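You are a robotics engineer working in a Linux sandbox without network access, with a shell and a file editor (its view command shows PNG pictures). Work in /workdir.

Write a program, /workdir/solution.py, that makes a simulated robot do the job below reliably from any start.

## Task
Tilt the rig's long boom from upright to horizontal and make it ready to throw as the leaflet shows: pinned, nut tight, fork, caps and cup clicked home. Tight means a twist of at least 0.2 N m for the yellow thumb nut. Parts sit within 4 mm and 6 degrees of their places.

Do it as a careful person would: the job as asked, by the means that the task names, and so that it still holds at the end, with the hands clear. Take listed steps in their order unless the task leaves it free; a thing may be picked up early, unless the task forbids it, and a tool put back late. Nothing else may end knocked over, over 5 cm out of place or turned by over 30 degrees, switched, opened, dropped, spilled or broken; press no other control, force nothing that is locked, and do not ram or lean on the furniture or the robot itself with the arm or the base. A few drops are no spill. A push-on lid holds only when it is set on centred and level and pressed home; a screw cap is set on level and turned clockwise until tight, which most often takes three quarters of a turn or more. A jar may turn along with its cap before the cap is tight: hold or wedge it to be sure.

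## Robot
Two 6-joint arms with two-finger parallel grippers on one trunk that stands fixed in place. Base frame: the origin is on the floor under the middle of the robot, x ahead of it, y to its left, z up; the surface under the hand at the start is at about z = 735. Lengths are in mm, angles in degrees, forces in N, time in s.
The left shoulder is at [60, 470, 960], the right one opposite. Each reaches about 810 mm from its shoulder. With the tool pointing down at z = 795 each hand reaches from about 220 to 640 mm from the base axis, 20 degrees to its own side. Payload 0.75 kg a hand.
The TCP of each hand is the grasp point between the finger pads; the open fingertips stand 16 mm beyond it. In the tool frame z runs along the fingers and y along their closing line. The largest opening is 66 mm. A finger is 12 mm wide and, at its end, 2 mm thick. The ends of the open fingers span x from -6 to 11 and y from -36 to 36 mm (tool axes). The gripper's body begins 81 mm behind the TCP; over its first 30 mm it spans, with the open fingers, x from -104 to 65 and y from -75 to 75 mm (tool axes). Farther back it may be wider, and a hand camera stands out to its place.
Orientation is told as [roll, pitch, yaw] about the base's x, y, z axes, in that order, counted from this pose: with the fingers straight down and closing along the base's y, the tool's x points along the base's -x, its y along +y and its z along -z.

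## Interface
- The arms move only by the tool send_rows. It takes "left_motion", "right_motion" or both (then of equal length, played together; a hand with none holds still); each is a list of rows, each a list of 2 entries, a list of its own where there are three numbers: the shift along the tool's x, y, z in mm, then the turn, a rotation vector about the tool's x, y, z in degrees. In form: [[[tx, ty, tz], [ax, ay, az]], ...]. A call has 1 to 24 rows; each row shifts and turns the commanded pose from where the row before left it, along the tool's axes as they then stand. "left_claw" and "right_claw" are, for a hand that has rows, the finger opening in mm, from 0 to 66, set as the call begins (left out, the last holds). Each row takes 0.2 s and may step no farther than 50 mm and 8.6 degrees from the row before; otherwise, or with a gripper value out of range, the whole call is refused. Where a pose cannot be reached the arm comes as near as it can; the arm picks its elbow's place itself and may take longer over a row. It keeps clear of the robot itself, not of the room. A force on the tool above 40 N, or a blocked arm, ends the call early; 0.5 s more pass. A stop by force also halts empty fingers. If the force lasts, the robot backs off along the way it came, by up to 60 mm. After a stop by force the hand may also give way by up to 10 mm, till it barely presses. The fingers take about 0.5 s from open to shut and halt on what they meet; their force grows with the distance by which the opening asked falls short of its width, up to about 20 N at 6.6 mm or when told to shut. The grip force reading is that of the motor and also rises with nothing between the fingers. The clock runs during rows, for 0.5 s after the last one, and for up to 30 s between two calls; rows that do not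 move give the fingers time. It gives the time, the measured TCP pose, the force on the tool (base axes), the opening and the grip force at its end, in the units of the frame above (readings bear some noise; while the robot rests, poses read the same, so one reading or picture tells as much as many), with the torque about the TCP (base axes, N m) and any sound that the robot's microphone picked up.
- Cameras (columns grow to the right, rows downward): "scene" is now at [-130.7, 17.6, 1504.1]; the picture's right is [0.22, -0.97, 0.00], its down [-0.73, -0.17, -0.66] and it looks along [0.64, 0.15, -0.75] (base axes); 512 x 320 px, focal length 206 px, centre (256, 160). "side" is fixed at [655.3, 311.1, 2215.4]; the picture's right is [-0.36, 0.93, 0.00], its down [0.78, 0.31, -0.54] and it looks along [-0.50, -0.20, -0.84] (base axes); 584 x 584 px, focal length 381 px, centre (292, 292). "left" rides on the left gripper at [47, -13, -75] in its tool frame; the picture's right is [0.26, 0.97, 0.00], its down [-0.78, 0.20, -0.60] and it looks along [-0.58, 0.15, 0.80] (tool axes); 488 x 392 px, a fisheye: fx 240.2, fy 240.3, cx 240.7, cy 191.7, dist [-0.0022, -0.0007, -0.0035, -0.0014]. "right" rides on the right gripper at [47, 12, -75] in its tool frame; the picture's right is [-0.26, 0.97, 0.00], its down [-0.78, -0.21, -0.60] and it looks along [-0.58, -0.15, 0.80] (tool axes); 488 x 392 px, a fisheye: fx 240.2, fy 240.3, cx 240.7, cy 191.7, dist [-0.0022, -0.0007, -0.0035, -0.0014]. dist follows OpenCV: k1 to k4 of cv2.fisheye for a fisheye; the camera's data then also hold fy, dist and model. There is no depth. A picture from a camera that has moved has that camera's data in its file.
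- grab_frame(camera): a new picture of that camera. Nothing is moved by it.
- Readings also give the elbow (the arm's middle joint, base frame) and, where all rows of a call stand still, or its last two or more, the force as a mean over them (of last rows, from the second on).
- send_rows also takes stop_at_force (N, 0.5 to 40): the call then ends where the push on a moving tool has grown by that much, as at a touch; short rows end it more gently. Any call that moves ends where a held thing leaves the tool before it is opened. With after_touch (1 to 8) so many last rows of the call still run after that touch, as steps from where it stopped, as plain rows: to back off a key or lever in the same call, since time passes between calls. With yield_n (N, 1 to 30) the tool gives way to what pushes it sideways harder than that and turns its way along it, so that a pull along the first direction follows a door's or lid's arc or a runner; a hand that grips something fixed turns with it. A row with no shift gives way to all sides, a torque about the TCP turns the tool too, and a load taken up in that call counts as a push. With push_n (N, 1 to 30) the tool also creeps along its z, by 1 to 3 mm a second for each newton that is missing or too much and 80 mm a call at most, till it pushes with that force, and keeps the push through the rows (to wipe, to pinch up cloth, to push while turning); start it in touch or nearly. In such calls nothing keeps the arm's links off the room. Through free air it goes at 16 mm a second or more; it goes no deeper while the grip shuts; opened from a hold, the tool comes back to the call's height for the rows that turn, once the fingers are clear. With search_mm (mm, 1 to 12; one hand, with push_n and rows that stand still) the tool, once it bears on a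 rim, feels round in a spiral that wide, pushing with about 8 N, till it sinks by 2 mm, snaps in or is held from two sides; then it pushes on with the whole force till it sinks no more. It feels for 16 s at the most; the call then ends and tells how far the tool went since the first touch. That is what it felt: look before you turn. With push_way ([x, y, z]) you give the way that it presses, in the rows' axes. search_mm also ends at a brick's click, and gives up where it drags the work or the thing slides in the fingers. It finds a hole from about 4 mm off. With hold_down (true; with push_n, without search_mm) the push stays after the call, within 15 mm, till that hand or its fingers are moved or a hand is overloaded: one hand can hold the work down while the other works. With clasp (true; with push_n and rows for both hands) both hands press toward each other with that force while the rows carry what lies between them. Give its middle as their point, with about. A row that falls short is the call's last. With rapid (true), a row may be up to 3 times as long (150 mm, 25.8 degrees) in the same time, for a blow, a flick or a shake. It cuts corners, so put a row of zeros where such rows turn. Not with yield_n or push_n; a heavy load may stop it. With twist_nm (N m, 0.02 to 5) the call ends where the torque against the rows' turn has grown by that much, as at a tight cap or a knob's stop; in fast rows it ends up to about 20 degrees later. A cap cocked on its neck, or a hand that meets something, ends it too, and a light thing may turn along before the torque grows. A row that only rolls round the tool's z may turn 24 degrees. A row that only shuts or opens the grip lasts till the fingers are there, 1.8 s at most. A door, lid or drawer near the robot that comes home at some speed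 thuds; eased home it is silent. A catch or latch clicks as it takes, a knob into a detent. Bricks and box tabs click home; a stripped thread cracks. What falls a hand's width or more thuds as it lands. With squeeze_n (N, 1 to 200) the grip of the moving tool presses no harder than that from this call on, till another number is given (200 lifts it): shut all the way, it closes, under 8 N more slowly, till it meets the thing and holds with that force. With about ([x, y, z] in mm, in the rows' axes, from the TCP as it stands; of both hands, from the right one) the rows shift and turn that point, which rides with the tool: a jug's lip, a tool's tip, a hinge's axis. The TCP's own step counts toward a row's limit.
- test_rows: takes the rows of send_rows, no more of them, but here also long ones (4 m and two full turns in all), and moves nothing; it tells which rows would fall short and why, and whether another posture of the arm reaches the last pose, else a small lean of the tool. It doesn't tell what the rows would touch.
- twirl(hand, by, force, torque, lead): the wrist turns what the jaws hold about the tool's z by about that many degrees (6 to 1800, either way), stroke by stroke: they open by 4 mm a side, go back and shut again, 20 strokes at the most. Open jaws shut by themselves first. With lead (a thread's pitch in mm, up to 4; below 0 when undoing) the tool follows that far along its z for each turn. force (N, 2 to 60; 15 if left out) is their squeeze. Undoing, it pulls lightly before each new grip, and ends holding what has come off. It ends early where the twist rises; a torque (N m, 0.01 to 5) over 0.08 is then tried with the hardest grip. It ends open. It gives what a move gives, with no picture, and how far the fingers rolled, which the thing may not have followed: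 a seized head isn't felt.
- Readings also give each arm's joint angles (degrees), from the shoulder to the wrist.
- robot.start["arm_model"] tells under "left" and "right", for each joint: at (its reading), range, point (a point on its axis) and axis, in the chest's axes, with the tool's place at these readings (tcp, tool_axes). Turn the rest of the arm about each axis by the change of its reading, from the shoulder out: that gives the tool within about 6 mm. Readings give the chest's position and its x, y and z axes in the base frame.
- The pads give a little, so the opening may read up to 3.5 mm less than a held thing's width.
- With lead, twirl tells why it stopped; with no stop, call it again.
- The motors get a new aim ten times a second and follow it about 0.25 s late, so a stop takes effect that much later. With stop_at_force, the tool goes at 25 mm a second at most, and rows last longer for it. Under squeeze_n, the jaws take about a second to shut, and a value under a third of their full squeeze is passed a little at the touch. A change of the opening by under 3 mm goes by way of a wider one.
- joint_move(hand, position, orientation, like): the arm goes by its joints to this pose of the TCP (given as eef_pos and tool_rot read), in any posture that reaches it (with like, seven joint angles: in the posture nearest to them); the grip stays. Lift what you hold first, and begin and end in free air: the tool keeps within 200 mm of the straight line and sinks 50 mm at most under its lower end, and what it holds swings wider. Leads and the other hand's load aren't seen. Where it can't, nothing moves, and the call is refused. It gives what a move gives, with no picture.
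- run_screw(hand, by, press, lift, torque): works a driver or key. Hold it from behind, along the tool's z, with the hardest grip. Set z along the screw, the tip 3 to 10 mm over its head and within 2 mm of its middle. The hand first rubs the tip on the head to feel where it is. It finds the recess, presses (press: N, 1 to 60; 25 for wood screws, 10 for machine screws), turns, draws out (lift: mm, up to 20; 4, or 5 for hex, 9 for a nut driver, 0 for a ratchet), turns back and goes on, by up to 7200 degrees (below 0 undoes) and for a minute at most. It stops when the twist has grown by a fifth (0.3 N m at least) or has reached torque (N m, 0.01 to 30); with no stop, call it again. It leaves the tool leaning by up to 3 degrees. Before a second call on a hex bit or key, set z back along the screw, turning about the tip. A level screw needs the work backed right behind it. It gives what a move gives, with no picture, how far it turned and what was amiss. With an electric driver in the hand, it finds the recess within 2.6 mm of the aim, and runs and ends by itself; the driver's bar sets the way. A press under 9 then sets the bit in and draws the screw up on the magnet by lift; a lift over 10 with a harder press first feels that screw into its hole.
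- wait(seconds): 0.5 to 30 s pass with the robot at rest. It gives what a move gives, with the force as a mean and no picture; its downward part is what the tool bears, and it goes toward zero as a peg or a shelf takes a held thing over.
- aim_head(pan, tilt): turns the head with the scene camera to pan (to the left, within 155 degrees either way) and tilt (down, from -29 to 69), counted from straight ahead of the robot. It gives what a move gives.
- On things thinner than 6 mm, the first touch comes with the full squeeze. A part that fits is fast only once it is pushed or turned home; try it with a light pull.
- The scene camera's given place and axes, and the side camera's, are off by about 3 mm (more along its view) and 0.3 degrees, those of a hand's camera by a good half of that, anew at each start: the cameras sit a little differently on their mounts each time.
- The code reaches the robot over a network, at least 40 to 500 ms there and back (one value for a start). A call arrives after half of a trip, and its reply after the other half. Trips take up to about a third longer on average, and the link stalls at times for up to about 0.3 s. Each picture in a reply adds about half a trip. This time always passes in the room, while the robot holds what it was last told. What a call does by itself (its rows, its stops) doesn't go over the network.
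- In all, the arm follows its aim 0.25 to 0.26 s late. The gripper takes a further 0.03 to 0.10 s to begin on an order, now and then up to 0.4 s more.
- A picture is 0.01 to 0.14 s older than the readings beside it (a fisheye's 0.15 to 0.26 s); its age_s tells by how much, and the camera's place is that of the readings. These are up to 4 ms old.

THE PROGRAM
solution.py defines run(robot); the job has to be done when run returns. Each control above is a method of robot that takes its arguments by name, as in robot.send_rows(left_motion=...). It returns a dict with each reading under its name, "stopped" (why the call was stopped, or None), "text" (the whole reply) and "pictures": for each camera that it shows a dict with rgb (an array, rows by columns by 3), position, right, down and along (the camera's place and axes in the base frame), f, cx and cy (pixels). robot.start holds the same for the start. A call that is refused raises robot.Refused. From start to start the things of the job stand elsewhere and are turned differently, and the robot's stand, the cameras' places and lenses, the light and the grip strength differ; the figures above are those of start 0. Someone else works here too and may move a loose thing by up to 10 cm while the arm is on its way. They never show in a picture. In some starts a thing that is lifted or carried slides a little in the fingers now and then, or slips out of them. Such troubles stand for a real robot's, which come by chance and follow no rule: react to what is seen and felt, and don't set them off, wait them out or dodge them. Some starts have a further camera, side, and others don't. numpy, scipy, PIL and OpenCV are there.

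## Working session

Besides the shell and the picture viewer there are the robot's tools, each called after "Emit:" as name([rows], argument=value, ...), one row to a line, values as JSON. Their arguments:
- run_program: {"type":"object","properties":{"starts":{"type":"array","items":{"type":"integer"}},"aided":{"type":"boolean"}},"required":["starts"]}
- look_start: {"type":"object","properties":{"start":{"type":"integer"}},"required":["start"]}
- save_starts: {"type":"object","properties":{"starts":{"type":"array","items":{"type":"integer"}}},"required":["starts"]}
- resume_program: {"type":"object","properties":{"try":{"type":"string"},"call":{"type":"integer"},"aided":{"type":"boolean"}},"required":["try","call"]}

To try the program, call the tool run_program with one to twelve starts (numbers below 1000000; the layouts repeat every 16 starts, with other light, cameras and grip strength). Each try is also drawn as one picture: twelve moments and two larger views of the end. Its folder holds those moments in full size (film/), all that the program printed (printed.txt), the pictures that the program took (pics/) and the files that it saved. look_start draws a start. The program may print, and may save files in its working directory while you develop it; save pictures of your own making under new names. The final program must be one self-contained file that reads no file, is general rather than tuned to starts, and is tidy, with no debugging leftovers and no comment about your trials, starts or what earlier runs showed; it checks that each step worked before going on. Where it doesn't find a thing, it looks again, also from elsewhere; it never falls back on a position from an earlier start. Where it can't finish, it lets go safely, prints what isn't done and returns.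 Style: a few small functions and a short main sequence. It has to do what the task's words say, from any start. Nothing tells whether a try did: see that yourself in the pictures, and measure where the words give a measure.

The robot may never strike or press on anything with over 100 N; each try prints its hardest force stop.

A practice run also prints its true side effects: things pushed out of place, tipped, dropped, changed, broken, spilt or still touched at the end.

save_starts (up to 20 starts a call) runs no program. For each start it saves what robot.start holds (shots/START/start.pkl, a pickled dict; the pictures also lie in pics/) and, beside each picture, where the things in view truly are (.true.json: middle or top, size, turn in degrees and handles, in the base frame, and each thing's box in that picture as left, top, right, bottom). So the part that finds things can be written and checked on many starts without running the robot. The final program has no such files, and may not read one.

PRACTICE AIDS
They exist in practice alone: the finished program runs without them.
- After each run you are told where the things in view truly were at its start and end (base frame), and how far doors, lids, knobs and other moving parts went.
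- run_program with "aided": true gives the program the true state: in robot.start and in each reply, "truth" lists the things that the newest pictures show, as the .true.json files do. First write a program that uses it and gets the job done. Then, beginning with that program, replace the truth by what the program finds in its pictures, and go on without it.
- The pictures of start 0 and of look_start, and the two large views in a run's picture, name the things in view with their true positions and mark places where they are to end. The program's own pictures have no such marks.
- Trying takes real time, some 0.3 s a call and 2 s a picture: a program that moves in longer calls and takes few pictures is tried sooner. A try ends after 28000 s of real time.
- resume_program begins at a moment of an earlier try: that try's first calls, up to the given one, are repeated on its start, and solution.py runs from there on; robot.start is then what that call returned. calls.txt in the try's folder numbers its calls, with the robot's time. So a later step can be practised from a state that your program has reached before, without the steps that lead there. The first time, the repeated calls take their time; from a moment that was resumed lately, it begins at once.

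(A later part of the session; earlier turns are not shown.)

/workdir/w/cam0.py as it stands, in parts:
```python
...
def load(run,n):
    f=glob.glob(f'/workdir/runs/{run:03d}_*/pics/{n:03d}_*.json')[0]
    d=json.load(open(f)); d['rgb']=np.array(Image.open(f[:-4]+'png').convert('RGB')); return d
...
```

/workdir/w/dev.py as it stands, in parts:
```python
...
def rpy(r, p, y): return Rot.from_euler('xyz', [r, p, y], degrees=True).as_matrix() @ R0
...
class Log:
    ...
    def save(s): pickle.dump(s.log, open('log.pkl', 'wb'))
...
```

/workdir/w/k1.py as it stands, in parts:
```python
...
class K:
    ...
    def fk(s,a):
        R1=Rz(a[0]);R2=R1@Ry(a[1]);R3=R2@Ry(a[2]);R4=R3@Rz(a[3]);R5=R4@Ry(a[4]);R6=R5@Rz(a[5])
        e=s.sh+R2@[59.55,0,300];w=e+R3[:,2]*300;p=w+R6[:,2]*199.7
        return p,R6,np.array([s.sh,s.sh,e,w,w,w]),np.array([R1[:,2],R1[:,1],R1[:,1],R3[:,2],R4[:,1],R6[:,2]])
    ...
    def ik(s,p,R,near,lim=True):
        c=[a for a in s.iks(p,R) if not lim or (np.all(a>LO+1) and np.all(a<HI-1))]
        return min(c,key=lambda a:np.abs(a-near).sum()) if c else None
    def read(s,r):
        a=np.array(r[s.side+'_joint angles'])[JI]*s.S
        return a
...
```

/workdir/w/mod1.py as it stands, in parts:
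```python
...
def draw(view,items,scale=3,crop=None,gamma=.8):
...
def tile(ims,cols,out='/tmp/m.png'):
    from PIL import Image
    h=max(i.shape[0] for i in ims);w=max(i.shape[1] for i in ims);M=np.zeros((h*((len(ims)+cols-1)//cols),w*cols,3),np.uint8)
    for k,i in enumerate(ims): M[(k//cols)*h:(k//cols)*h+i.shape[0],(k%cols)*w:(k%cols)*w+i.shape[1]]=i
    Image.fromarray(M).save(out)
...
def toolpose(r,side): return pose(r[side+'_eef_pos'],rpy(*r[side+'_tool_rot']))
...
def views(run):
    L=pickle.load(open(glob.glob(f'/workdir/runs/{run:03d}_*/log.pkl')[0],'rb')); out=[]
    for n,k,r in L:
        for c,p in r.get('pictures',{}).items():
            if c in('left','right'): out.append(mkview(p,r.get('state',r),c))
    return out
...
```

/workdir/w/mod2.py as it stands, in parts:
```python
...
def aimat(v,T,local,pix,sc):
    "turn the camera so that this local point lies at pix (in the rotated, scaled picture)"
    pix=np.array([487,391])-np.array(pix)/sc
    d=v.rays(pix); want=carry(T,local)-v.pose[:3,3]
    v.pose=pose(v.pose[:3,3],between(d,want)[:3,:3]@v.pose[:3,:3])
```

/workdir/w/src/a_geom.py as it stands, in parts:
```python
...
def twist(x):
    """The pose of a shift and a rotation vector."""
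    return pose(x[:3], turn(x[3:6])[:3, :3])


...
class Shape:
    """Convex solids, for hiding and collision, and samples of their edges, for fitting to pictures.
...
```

```bash
cd /workdir; ls -l --time-style=full-iso runs/006_start5 runs/006_start2 | grep -E "solution|log.pkl|film.png"; cd w; cat > /tmp/d1.py <<'EOF'
import sys; sys.path.insert(0,'/workdir/w')
from k1 import *
from scipy.optimize import least_squares
np.set_printoptions(precision=2)
def meas(k,r):
    return k.ik(r[k.side+'_eef_pos'],rpy(*r[k.side+'_tool_rot']),k.read(r),False)
for run in ('006_start2','006_start5'):
  data=pickle.load(open(f'/workdir/runs/{run}/dyn.pkl','rb'))
  for side in ('left','right'):
    k=K(side)
    for blk in (data[:45],data[45:]):
        E=np.array([cm[side][-1]-meas(k,r) for cm,r in blk]);Tq=[]
        for cm,r in blk:
            p,R,pts,ax=k.fk(meas(k,r));S=np.c_[np.cross(ax,p-pts)/1000,ax];Tq.append(S@np.r_[r[side+'_wrist_force'],r[side+'_wrist_torque']])
        Tq=np.array(Tq);fitk=[np.polyfit(E[:,j]*np.pi/180,Tq[:,j],1) for j in range(6)]
        print(run,side,'kp',np.array([f[0] for f in fitk]).round(0),'zero at',np.array([-f[1]/f[0]*180/np.pi for f in fitk]),'res',np.array([np.std(Tq[:,j]-np.polyval(fitk[j],E[:,j]*np.pi/180)) for j in range(6)]))
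data=pickle.load(open(f'/workdir/runs/006_start2/dyn.pkl','rb'));k=K('left')
prev=None
for cm,r in data[:45]:
    a=meas(k,r)
    if prev is not None: print(len(cm['left']),'%.1f'%(r['t']-t0),'w' if 'left_mean force' in r else ' ','moved',a-prev,'cmd-meas',cm['left'][-1]-a)
    prev=a;t0=r['t']
EOF
python /tmp/d1.py; python - <<'EOF'
from PIL import Image; import glob
fs=sorted(glob.glob('/workdir/runs/006_start2/pics/*_left.png'))[1:]
M=Image.new('RGB',(976*2,784*2))
for i,f in enumerate(fs): M.paste(Image.open(f).rotate(180).resize((976,784),Image.LANCZOS).point(lambda v:int(255*(v/255)**.6)),(i%2*976,i//2*784))
M.save('/tmp/m.png')
EOF
```

```text
-rw-r--r-- 1 agent agent 1416725 1970-01-01 00:00:00.000000000 +0000 film.png
-rw-r--r-- 1 agent agent 5197075 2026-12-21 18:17:30.489622303 +0000 log.pkl
-rw-r--r-- 1 agent agent    1703 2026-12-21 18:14:43.096285659 +0000 solution.py
-rw-r--r-- 1 agent agent 1409491 1970-01-01 00:00:00.000000000 +0000 film.png
-rw-r--r-- 1 agent agent 5197175 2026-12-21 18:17:33.637622412 +0000 log.pkl
-rw-r--r-- 1 agent agent    1703 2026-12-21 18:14:43.264322293 +0000 solution.py
006_start2 left kp [ -45.  -13. -235.  -10.   98.   -3.] zero at [-0.07 -0.2  -0.23 -0.09 -0.05  0.07] res [0.22 0.67 1.04 0.12 1.01 0.03]
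006_start2 left kp [ -57.  -35. -175.   -7.   11.   -2.] zero at [-0.06 -0.15 -0.3   0.1   0.19  0.25] res [0.19 0.48 0.73 0.11 0.57 0.04]
006_start2 right kp [   9.  -50. -199.  -19.  -50.   -3.] zero at [-0.77 -1.1  -0.41 -0.04 -0.28  0.01] res [0.64 0.62 0.9  0.22 0.82 0.05]
006_start2 right kp [ -23.  -24. -221.  -14.   -2.   -2.] zero at [ 0.01 -0.44 -0.4  -0.05 -8.41 -0.18] res [0.18 0.66 0.77 0.1  0.91 0.05]
006_start5 left kp [ -48.  -10. -246.  -13.   57.   -2.] zero at [-0.07 -0.86 -0.16  0.05 -0.12 -0.01] res [0.24 0.69 0.93 0.12 1.04 0.04]
006_start5 left kp [   6.  -33. -153.   -1.  -22.   -4.] zero at [-0.13 -0.14 -0.36  0.22 -0.12 -0.06] res [0.24 0.45 0.84 0.09 0.57 0.04]
006_start5 right kp [ -15.  -45. -200.  -10.  -64.   -2.] zero at [ 1.02 -0.88 -0.39 -0.06 -0.28  0.02] res [0.56 0.61 1.02 0.23 0.76 0.05]
006_start5 right kp [ -18.  -34. -198.  -17.   22.   -0.] zero at [ 0.03 -0.72 -0.37  0.04  0.88 -0.2 ] res [0.18 0.61 0.84 0.11 0.79 0.04]
1 0.8   moved [ 0.04  0.02 -0.16 -0.    0.14 -0.06] cmd-meas [ 0.27 -0.2  -0.8  -0.39  0.12  0.1 ]
2 1.0   moved [ 0.22  2.13 -0.77 -0.61  1.22  0.48] cmd-meas [ 0.16 -0.25 -0.81 -0.12  0.53  0.2 ]
4 1.5   moved [ 0.02  0.06 -0.11  0.    0.06  0.02] cmd-meas [-0.   -0.34 -0.67 -0.11  0.35  0.34]
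1 1.1 w moved [ 0.03  0.01 -0.04  0.    0.03  0.02] cmd-meas [-0.03 -0.35 -0.63 -0.11  0.32  0.32]
5 1.6 w moved [ 0.02 -0.08 -0.07 -0.11  0.14 -0.04] cmd-meas [-0.06 -1.52 -0.78  0.05  0.39 -0.53]
1 1.1   moved [-0.04 -0.36 -0.11  0.06  0.87 -0.66] cmd-meas [-0.24 -2.38  0.12  0.34 -0.06 -0.34]
1 0.8   moved [ 0.01 -0.71  0.03  0.37  0.09  0.27] cmd-meas [ 0.09 -2.31  0.09  0.37 -0.14  0.19]
2 1.1   moved [ 0.09 -1.05  0.92  0.09 -0.17  1.45] cmd-meas [ 0.25 -2.24  0.08  0.11  0.03  0.38]
1 3.6 w moved [ 0.01 -0.14  0.17  0.11 -0.03 -0.04] cmd-meas [ 0.24 -2.1  -0.09  0.    0.06  0.41]
7 2.0 w moved [ 0.12 -0.09  0.1  -0.1  -0.01  0.16] cmd-meas [ 0.25 -2.   -0.19 -0.09  0.07 -0.03]
1 0.8   moved [ 0.21 -0.07  0.03 -0.11  0.14  0.05] cmd-meas [ 0.12 -2.18 -0.32 -0.08 -0.07 -0.19]
1 0.9   moved [ 0.95 -0.05 -0.08  0.64 -0.56 -0.51] cmd-meas [ 0.27 -2.17 -0.3  -0.03 -0.02  0.01]
4 1.4   moved [ 0.33 -0.12  0.07 -1.63  0.15  0.67] cmd-meas [ 0.3  -2.05 -0.25 -0.32 -0.17  0.15]
1 8.6 w moved [ 0.21 -0.28  0.07 -0.21 -0.08  0.19] cmd-meas [ 0.09 -1.77 -0.32 -0.11 -0.08 -0.04]
4 1.5   moved [-0.01 -0.01 -0.04 -0.05  0.13 -1.19] cmd-meas [ 0.04 -1.76 -0.2  -0.09 -0.08 -0.35]
4 1.5   moved [ 0.04 -0.03 -0.67 -0.81 -0.08 -2.14] cmd-meas [ 0.06 -0.4  -0.73 -0.26  0.11 -0.31]
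2 1.0   moved [ 0.01  0.04 -0.11  0.1   0.07 -0.23] cmd-meas [ 0.04 -0.28 -0.85  0.13  0.3  -0.37]
2 1.0   moved [ 0.01  0.06 -0.52  0.02  0.15 -0.2 ] cmd-meas [-0.07 -0.41 -0.45  0.08 -0.13 -0.28]
1 1.1 w moved [-0.    0.05 -0.1   0.    0.05 -0.01] cmd-meas [-0.06 -0.47 -0.35  0.08 -0.18 -0.27]
1 0.9   moved [-0.   -0.02  0.01 -0.1  -0.2   0.04] cmd-meas [-0.14 -0.83 -0.25 -0.14 -0.16 -0.21]
1 0.8   moved [-0.47  0.02 -0.02  0.07 -1.17  1.04] cmd-meas [-0.23 -0.75 -0.36 -0.02 -0.27  0.38]
1 0.8   moved [-0.24  0.17 -0.05 -0.44 -0.12  0.65] cmd-meas [-0.37 -0.25 -0.63  0.09 -0.09  0.13]
4 1.4   moved [-0.13  1.21 -0.27  0.04  0.01 -1.45] cmd-meas [-0.28 -0.11 -1.09  0.04  0.3  -0.55]
1 3.6 w moved [-0.02  0.12 -0.23  0.01  0.01 -0.03] cmd-meas [-0.26 -0.23 -0.86  0.04  0.29 -0.53]
5 1.7 w moved [-0.21  0.05 -0.05 -0.   -0.   -0.21] cmd-meas [-0.27 -0.56 -0.47  0.04  0.64 -0.13]
2 1.1   moved [-0.07 -0.06  0.09  1.41  0.35 -0.15] cmd-meas [-0.07 -1.28 -0.09  0.24  0.04 -0.16]
1 0.8   moved [ 0.07  0.2   0.02  1.92 -0.82 -0.03] cmd-meas [ 0.11 -0.06 -0.43  0.26  0.1  -0.13]
1 0.8   moved [ 0.03  0.24 -0.06 -0.01  0.02  0.04] cmd-meas [-0.07 -0.41 -0.42 -0.01 -0.14 -0.17]
1 8.6 w moved [-0.    0.08 -0.02  0.01 -0.16 -0.01] cmd-meas [-0.06 -0.49 -0.4  -0.02  0.02 -0.16]
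2 1.1   moved [ 0.26  0.67 -0.09  0.05 -1.39  0.71] cmd-meas [ 0.04 -0.17 -0.75  0.28  0.09 -0.08]
1 0.8   moved [ 0.03  0.04 -0.06 -0.    0.02  0.03] cmd-meas [ 0.01 -0.71 -0.51  0.39  0.28 -0.2 ]
2 1.0   moved [ 0.01  0.09  0.12 -1.26  0.54  0.57] cmd-meas [ 0.03 -0.29  0.11  0.01  0.29  0.24]
4 1.5 w moved [0.02 0.24 0.03 0.32 0.34 0.38] cmd-meas [-0.09 -0.53  0.1   0.1  -0.05  0.13]
1 1.1 w moved [-0.01  0.06 -0.05 -0.    0.09 -0.  ] cmd-meas [-0.08 -0.59  0.15  0.1  -0.14  0.13]
1 0.8   moved [-0.01  0.01  0.05 -0.   -0.06 -0.01] cmd-meas [-0.09 -0.68  0.07 -0.35 -0.04  0.2 ]
4 1.4   moved [ 0.26 -0.02  0.73 -0.98 -1.53  0.8 ] cmd-meas [ 0.12 -0.58  0.16 -0.28 -0.23  0.09]
2 1.0   moved [ 0.01 -0.02  0.1  -0.   -0.08  0.01] cmd-meas [ 0.09 -0.56  0.02 -0.11 -0.08 -0.01]
1 0.9   moved [ 0.   -0.    0.11 -0.01 -0.02 -0.79] cmd-meas [-0.01 -1.23  0.32 -0.06 -0.14 -0.24]
1 3.6 w moved [ 0.03  0.08  0.06 -0.01  0.05  0.03] cmd-meas [-0.04 -1.31  0.26 -0.05 -0.19 -0.27]
4 1.4 w moved [ 0.3  -0.05  1.18 -0.28 -0.35 -0.67] cmd-meas [ 0.1  -0.58 -0.28 -0.02  0.18 -0.03]
4 1.5 w moved [ 0.12  0.01 -0.04  0.11  0.04 -0.03] cmd-meas [ 0.06 -0.6  -0.68  0.22  0.18 -0.31]
4 1.5   moved [ 0.03  0.04 -0.07 -0.    0.12  0.03] cmd-meas [ 0.03 -0.64 -0.2  -0.37 -0.01  0.12]
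4 1.4 w moved [-0.01  0.01  0.08 -0.   -0.08 -0.01] cmd-meas [-0.13 -0.65 -0.04 -0.3   0.12  0.03]
1 8.6 w moved [-0.07 -0.01  0.33 -0.01 -0.12 -0.06] cmd-meas [-0.07 -0.64 -0.37 -0.28  0.24  0.09]
```

View /tmp/m.png

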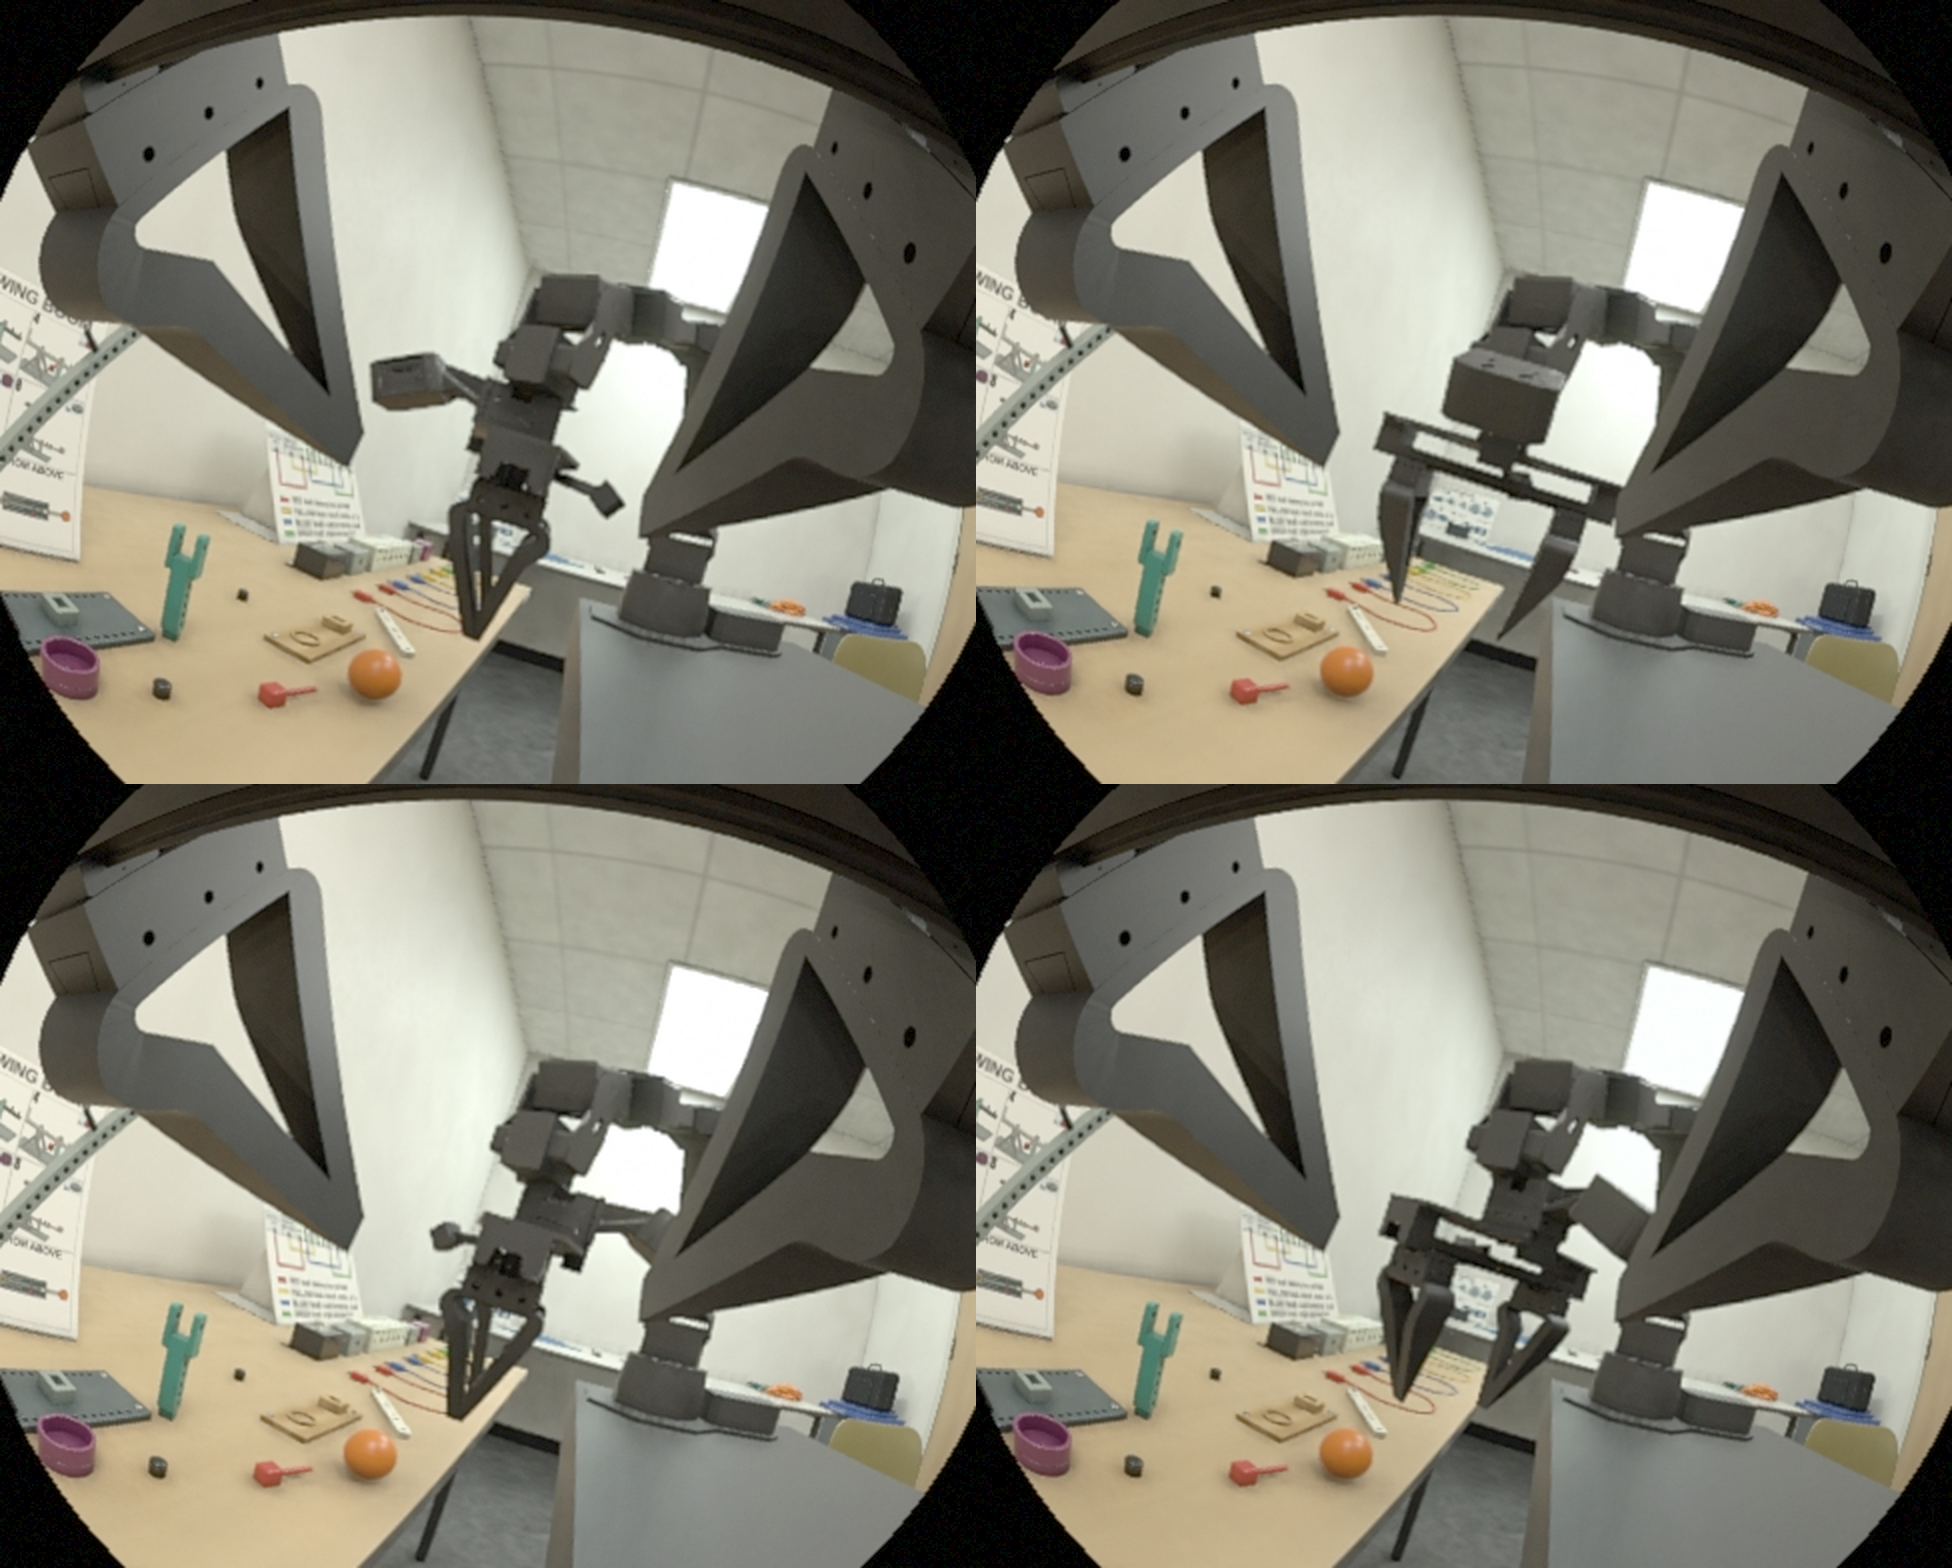

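```bash
cd /workdir/w; cat > /tmp/d2.py <<'EOF'
import sys; sys.path.insert(0,'/workdir/w')
from k1 import *
from scipy.optimize import least_squares
np.set_printoptions(precision=2)
def meas(k,r): return k.ik(r[k.side+'_eef_pos'],rpy(*r[k.side+'_tool_rot']),k.read(r),False)
dt=.05
for run in ('006_start2','006_start5'):
  data=pickle.load(open(f'/workdir/runs/{run}/dyn.pkl','rb'))
  for side in ('left','right'):
    k=K(side)
    for blk in (data[:45],data[45:]):
        A=np.array([meas(k,r) for cm,r in blk]);U=[]
        for i in range(1,45):
            cm,r=blk[i];T=r['t']-blk[i-1][1]['t'];u=np.array([blk[i-1][0][side][-1]]+list(cm[side]));n=len(u)-1
            t=np.arange(0,T,dt);tk=T-.5-.2*n+.2*np.arange(n+1)+.15
            U.append(np.array([np.interp(t,tk,u[:,j]) for j in range(6)]).T)
        m=max(map(len,U));act=np.array([np.arange(m)>=m-len(u) for u in U]);UU=np.array([np.r_[np.zeros((m-len(u),6)),u] for u in U])
        def sim(p):
            s,f,tau,cr=p.reshape(4,6);a=A[:-1].copy();tau=np.abs(tau)+.02;f=np.abs(f)
            for i in range(m):
                e=UU[:,i]-a-s;c=np.clip(e,-f,f);a=a+act[:,i:i+1]*((e-c)*(1-np.exp(-dt/tau))+c*cr*dt)
            return (a-A[1:]).ravel()
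        r=least_squares(sim,np.r_[0,-1,-.3,0,0,0,.2,.9,.4,.3,.3,.3,[.1]*6,[.1]*6],loss='soft_l1',f_scale=.1,max_nfev=25)
        s,f,tau,cr=r.x.reshape(4,6);print(run[-1],side[0],A[0][1:3].round(0),'sag',s,'f',abs(f),'tau',abs(tau)+.02,'creep',cr,'rms',r.fun.reshape(-1,6).std(0))
EOF
python /tmp/d2.py
cat > /tmp/g1.py <<'EOF'
import sys; sys.path.insert(0,'/workdir/w')
from mod2 import *
V=views(6)[2:]
B=Shape().box((-22,26),(-75,75),(-111,-81)).box((-24,24),(-27,27),(-200,-111)).box((-106,-58),(-30,30),(-140,-100)).box((-60,-20),(-12,12),(-138,-112)).box((38,66),(0,28),(-92,-64)).box((20,50),(0,20),(-105,-82))
ims=[]
for v,pix in zip(V,[(475,637),(1450-976,620),(462,1417-784),(1441-976,1402-784)]):
    T=toolpose(v.state,'right'); aimat(v,T,[5,0,15],pix,2); C=inv(v.pose)@T
    x=fit([(v,FING[0],lambda x:C@twist(x),lambda x:[]),(v,B,lambda x:C@twist(x),lambda x:[])],[2,2,2,4,4,4],None,(8,5,3))[0];print(x);C=C@twist(x)
    for sh in FING:
        for p in sh.points: pass
    ims.append(draw(v,[(B,C,[])],4,40,.5))
tile(ims,4)
EOF
python /tmp/g1.py
```

```text
2 l [18. 97.] sag [-0.05 -1.23 -0.35 -0.    0.13 -0.05] f [0.24 1.07 0.47 0.27 0.23 0.24] tau [0.16 0.04 0.13 0.02 0.17 0.18] creep [ 0.07  0.03  0.11  0.09  0.03 -0.03] rms [0.05 0.06 0.12 0.11 0.14 0.12]
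2 l [-12. 142.] sag [-0.04 -0.58 -0.3  -0.01 -0.07 -0.09] f [0.13 0.7  0.5  0.09 0.27 0.13] tau [0.19 0.06 0.07 0.24 0.11 0.22] creep [ 0.03  0.01  0.13  0.03 -0.03  0.19] rms [0.09 0.1  0.06 0.17 0.15 0.18]
2 r [25. 97.] sag [-0.07 -1.31 -0.46  0.01 -0.03 -0.27] f [0.19 1.26 0.46 0.06 0.25 0.12] tau [0.12 0.05 0.19 0.29 0.07 0.21] creep [ 0.07  0.02  0.06 -0.    0.   -0.8 ] rms [0.08 0.06 0.09 0.21 0.16 0.24]
2 r [  8. 124.] sag [ 0.02 -0.97 -0.37  0.01  0.07  0.03] f [0.15 0.95 0.51 0.13 0.22 0.14] tau [0.11 0.25 0.2  0.1  0.04 0.21] creep [-0.    0.02  0.1  -0.13 -0.06  0.  ] rms [0.09 0.08 0.11 0.14 0.15 0.17]
5 l [18. 97.] sag [-0.09 -1.28 -0.25 -0.    0.04 -0.08] f [0.16 0.97 0.29 0.15 0.09 0.2 ] tau [0.18 0.25 0.63 0.25 0.35 0.09] creep [0.03 0.01 0.04 0.06 0.   0.01] rms [0.07 0.1  0.13 0.08 0.14 0.1 ]
5 l [-12. 142.] sag [ 0.   -0.53 -0.35 -0.01 -0.04  0.01] f [0.15 0.66 0.46 0.05 0.18 0.11] tau [0.11 0.02 0.04 0.22 0.29 0.03] creep [-0.    0.02  0.09 -0.33  0.08 -0.27] rms [0.12 0.14 0.1  0.19 0.18 0.31]
5 r [25. 97.] sag [-0.03 -1.29 -0.32 -0.14 -0.02 -0.03] f [0.12 1.08 0.38 0.11 0.36 0.  ] tau [0.16 0.11 0.23 0.27 0.03 0.38] creep [ 0.03  0.02  0.09 -0.01  0.01  0.03] rms [0.07 0.05 0.13 0.2  0.16 0.24]
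5 r [  8. 123.] sag [ 0.04 -0.84 -0.33  0.07  0.01  0.01] f [0.18 0.92 0.52 0.14 0.12 0.21] tau [0.07 0.04 0.05 0.08 0.28 0.02] creep [ 0.    0.02  0.09 -0.01 -0.   -0.04] rms [0.12 0.08 0.13 0.1  0.2  0.18]
[-3.9 -2.3 -2.3  2.3 -3.5 -3.1]
[-2.4  4.5  0.3  1.4  5.2  3.9]
[ 4.2 -0.1  1.4 -2.3  5.  -2.7]
[-8.  -1.1  0.8 -2.3  1.   2.7]
```

View /tmp/m.png

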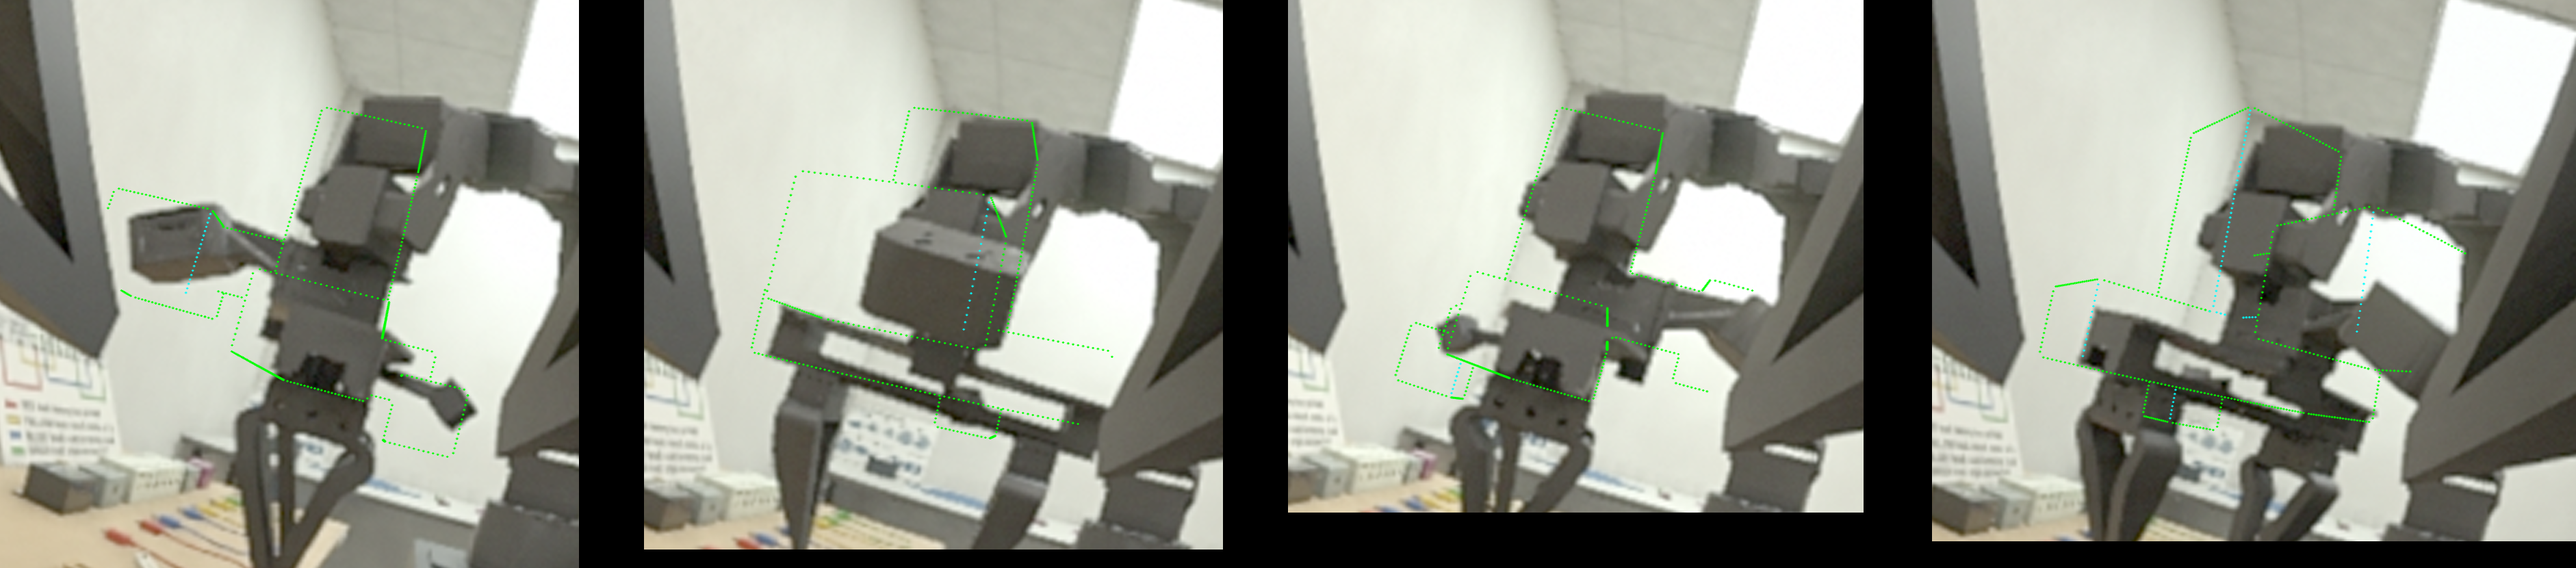

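```bash
cd /workdir; python - <<'EOF'
from PIL import Image
M=Image.new('RGB',(512*4,230*4))
for s in range(16): M.paste(Image.open(f'shots/{s}/pics/000_scene.png').crop((0,50,512,280)),(s%4*512,s//4*230))
M.save('/tmp/m.png')
M=Image.new('RGB',(488*4,392*4))
for s in range(16): M.paste(Image.open(f'shots/{s}/pics/000_{"left" if s%2 else "right"}.png').rotate(180),(s%4*488,s//4*392))
M.save('/tmp/m1.png')
EOF
```

```text
(no output)
```

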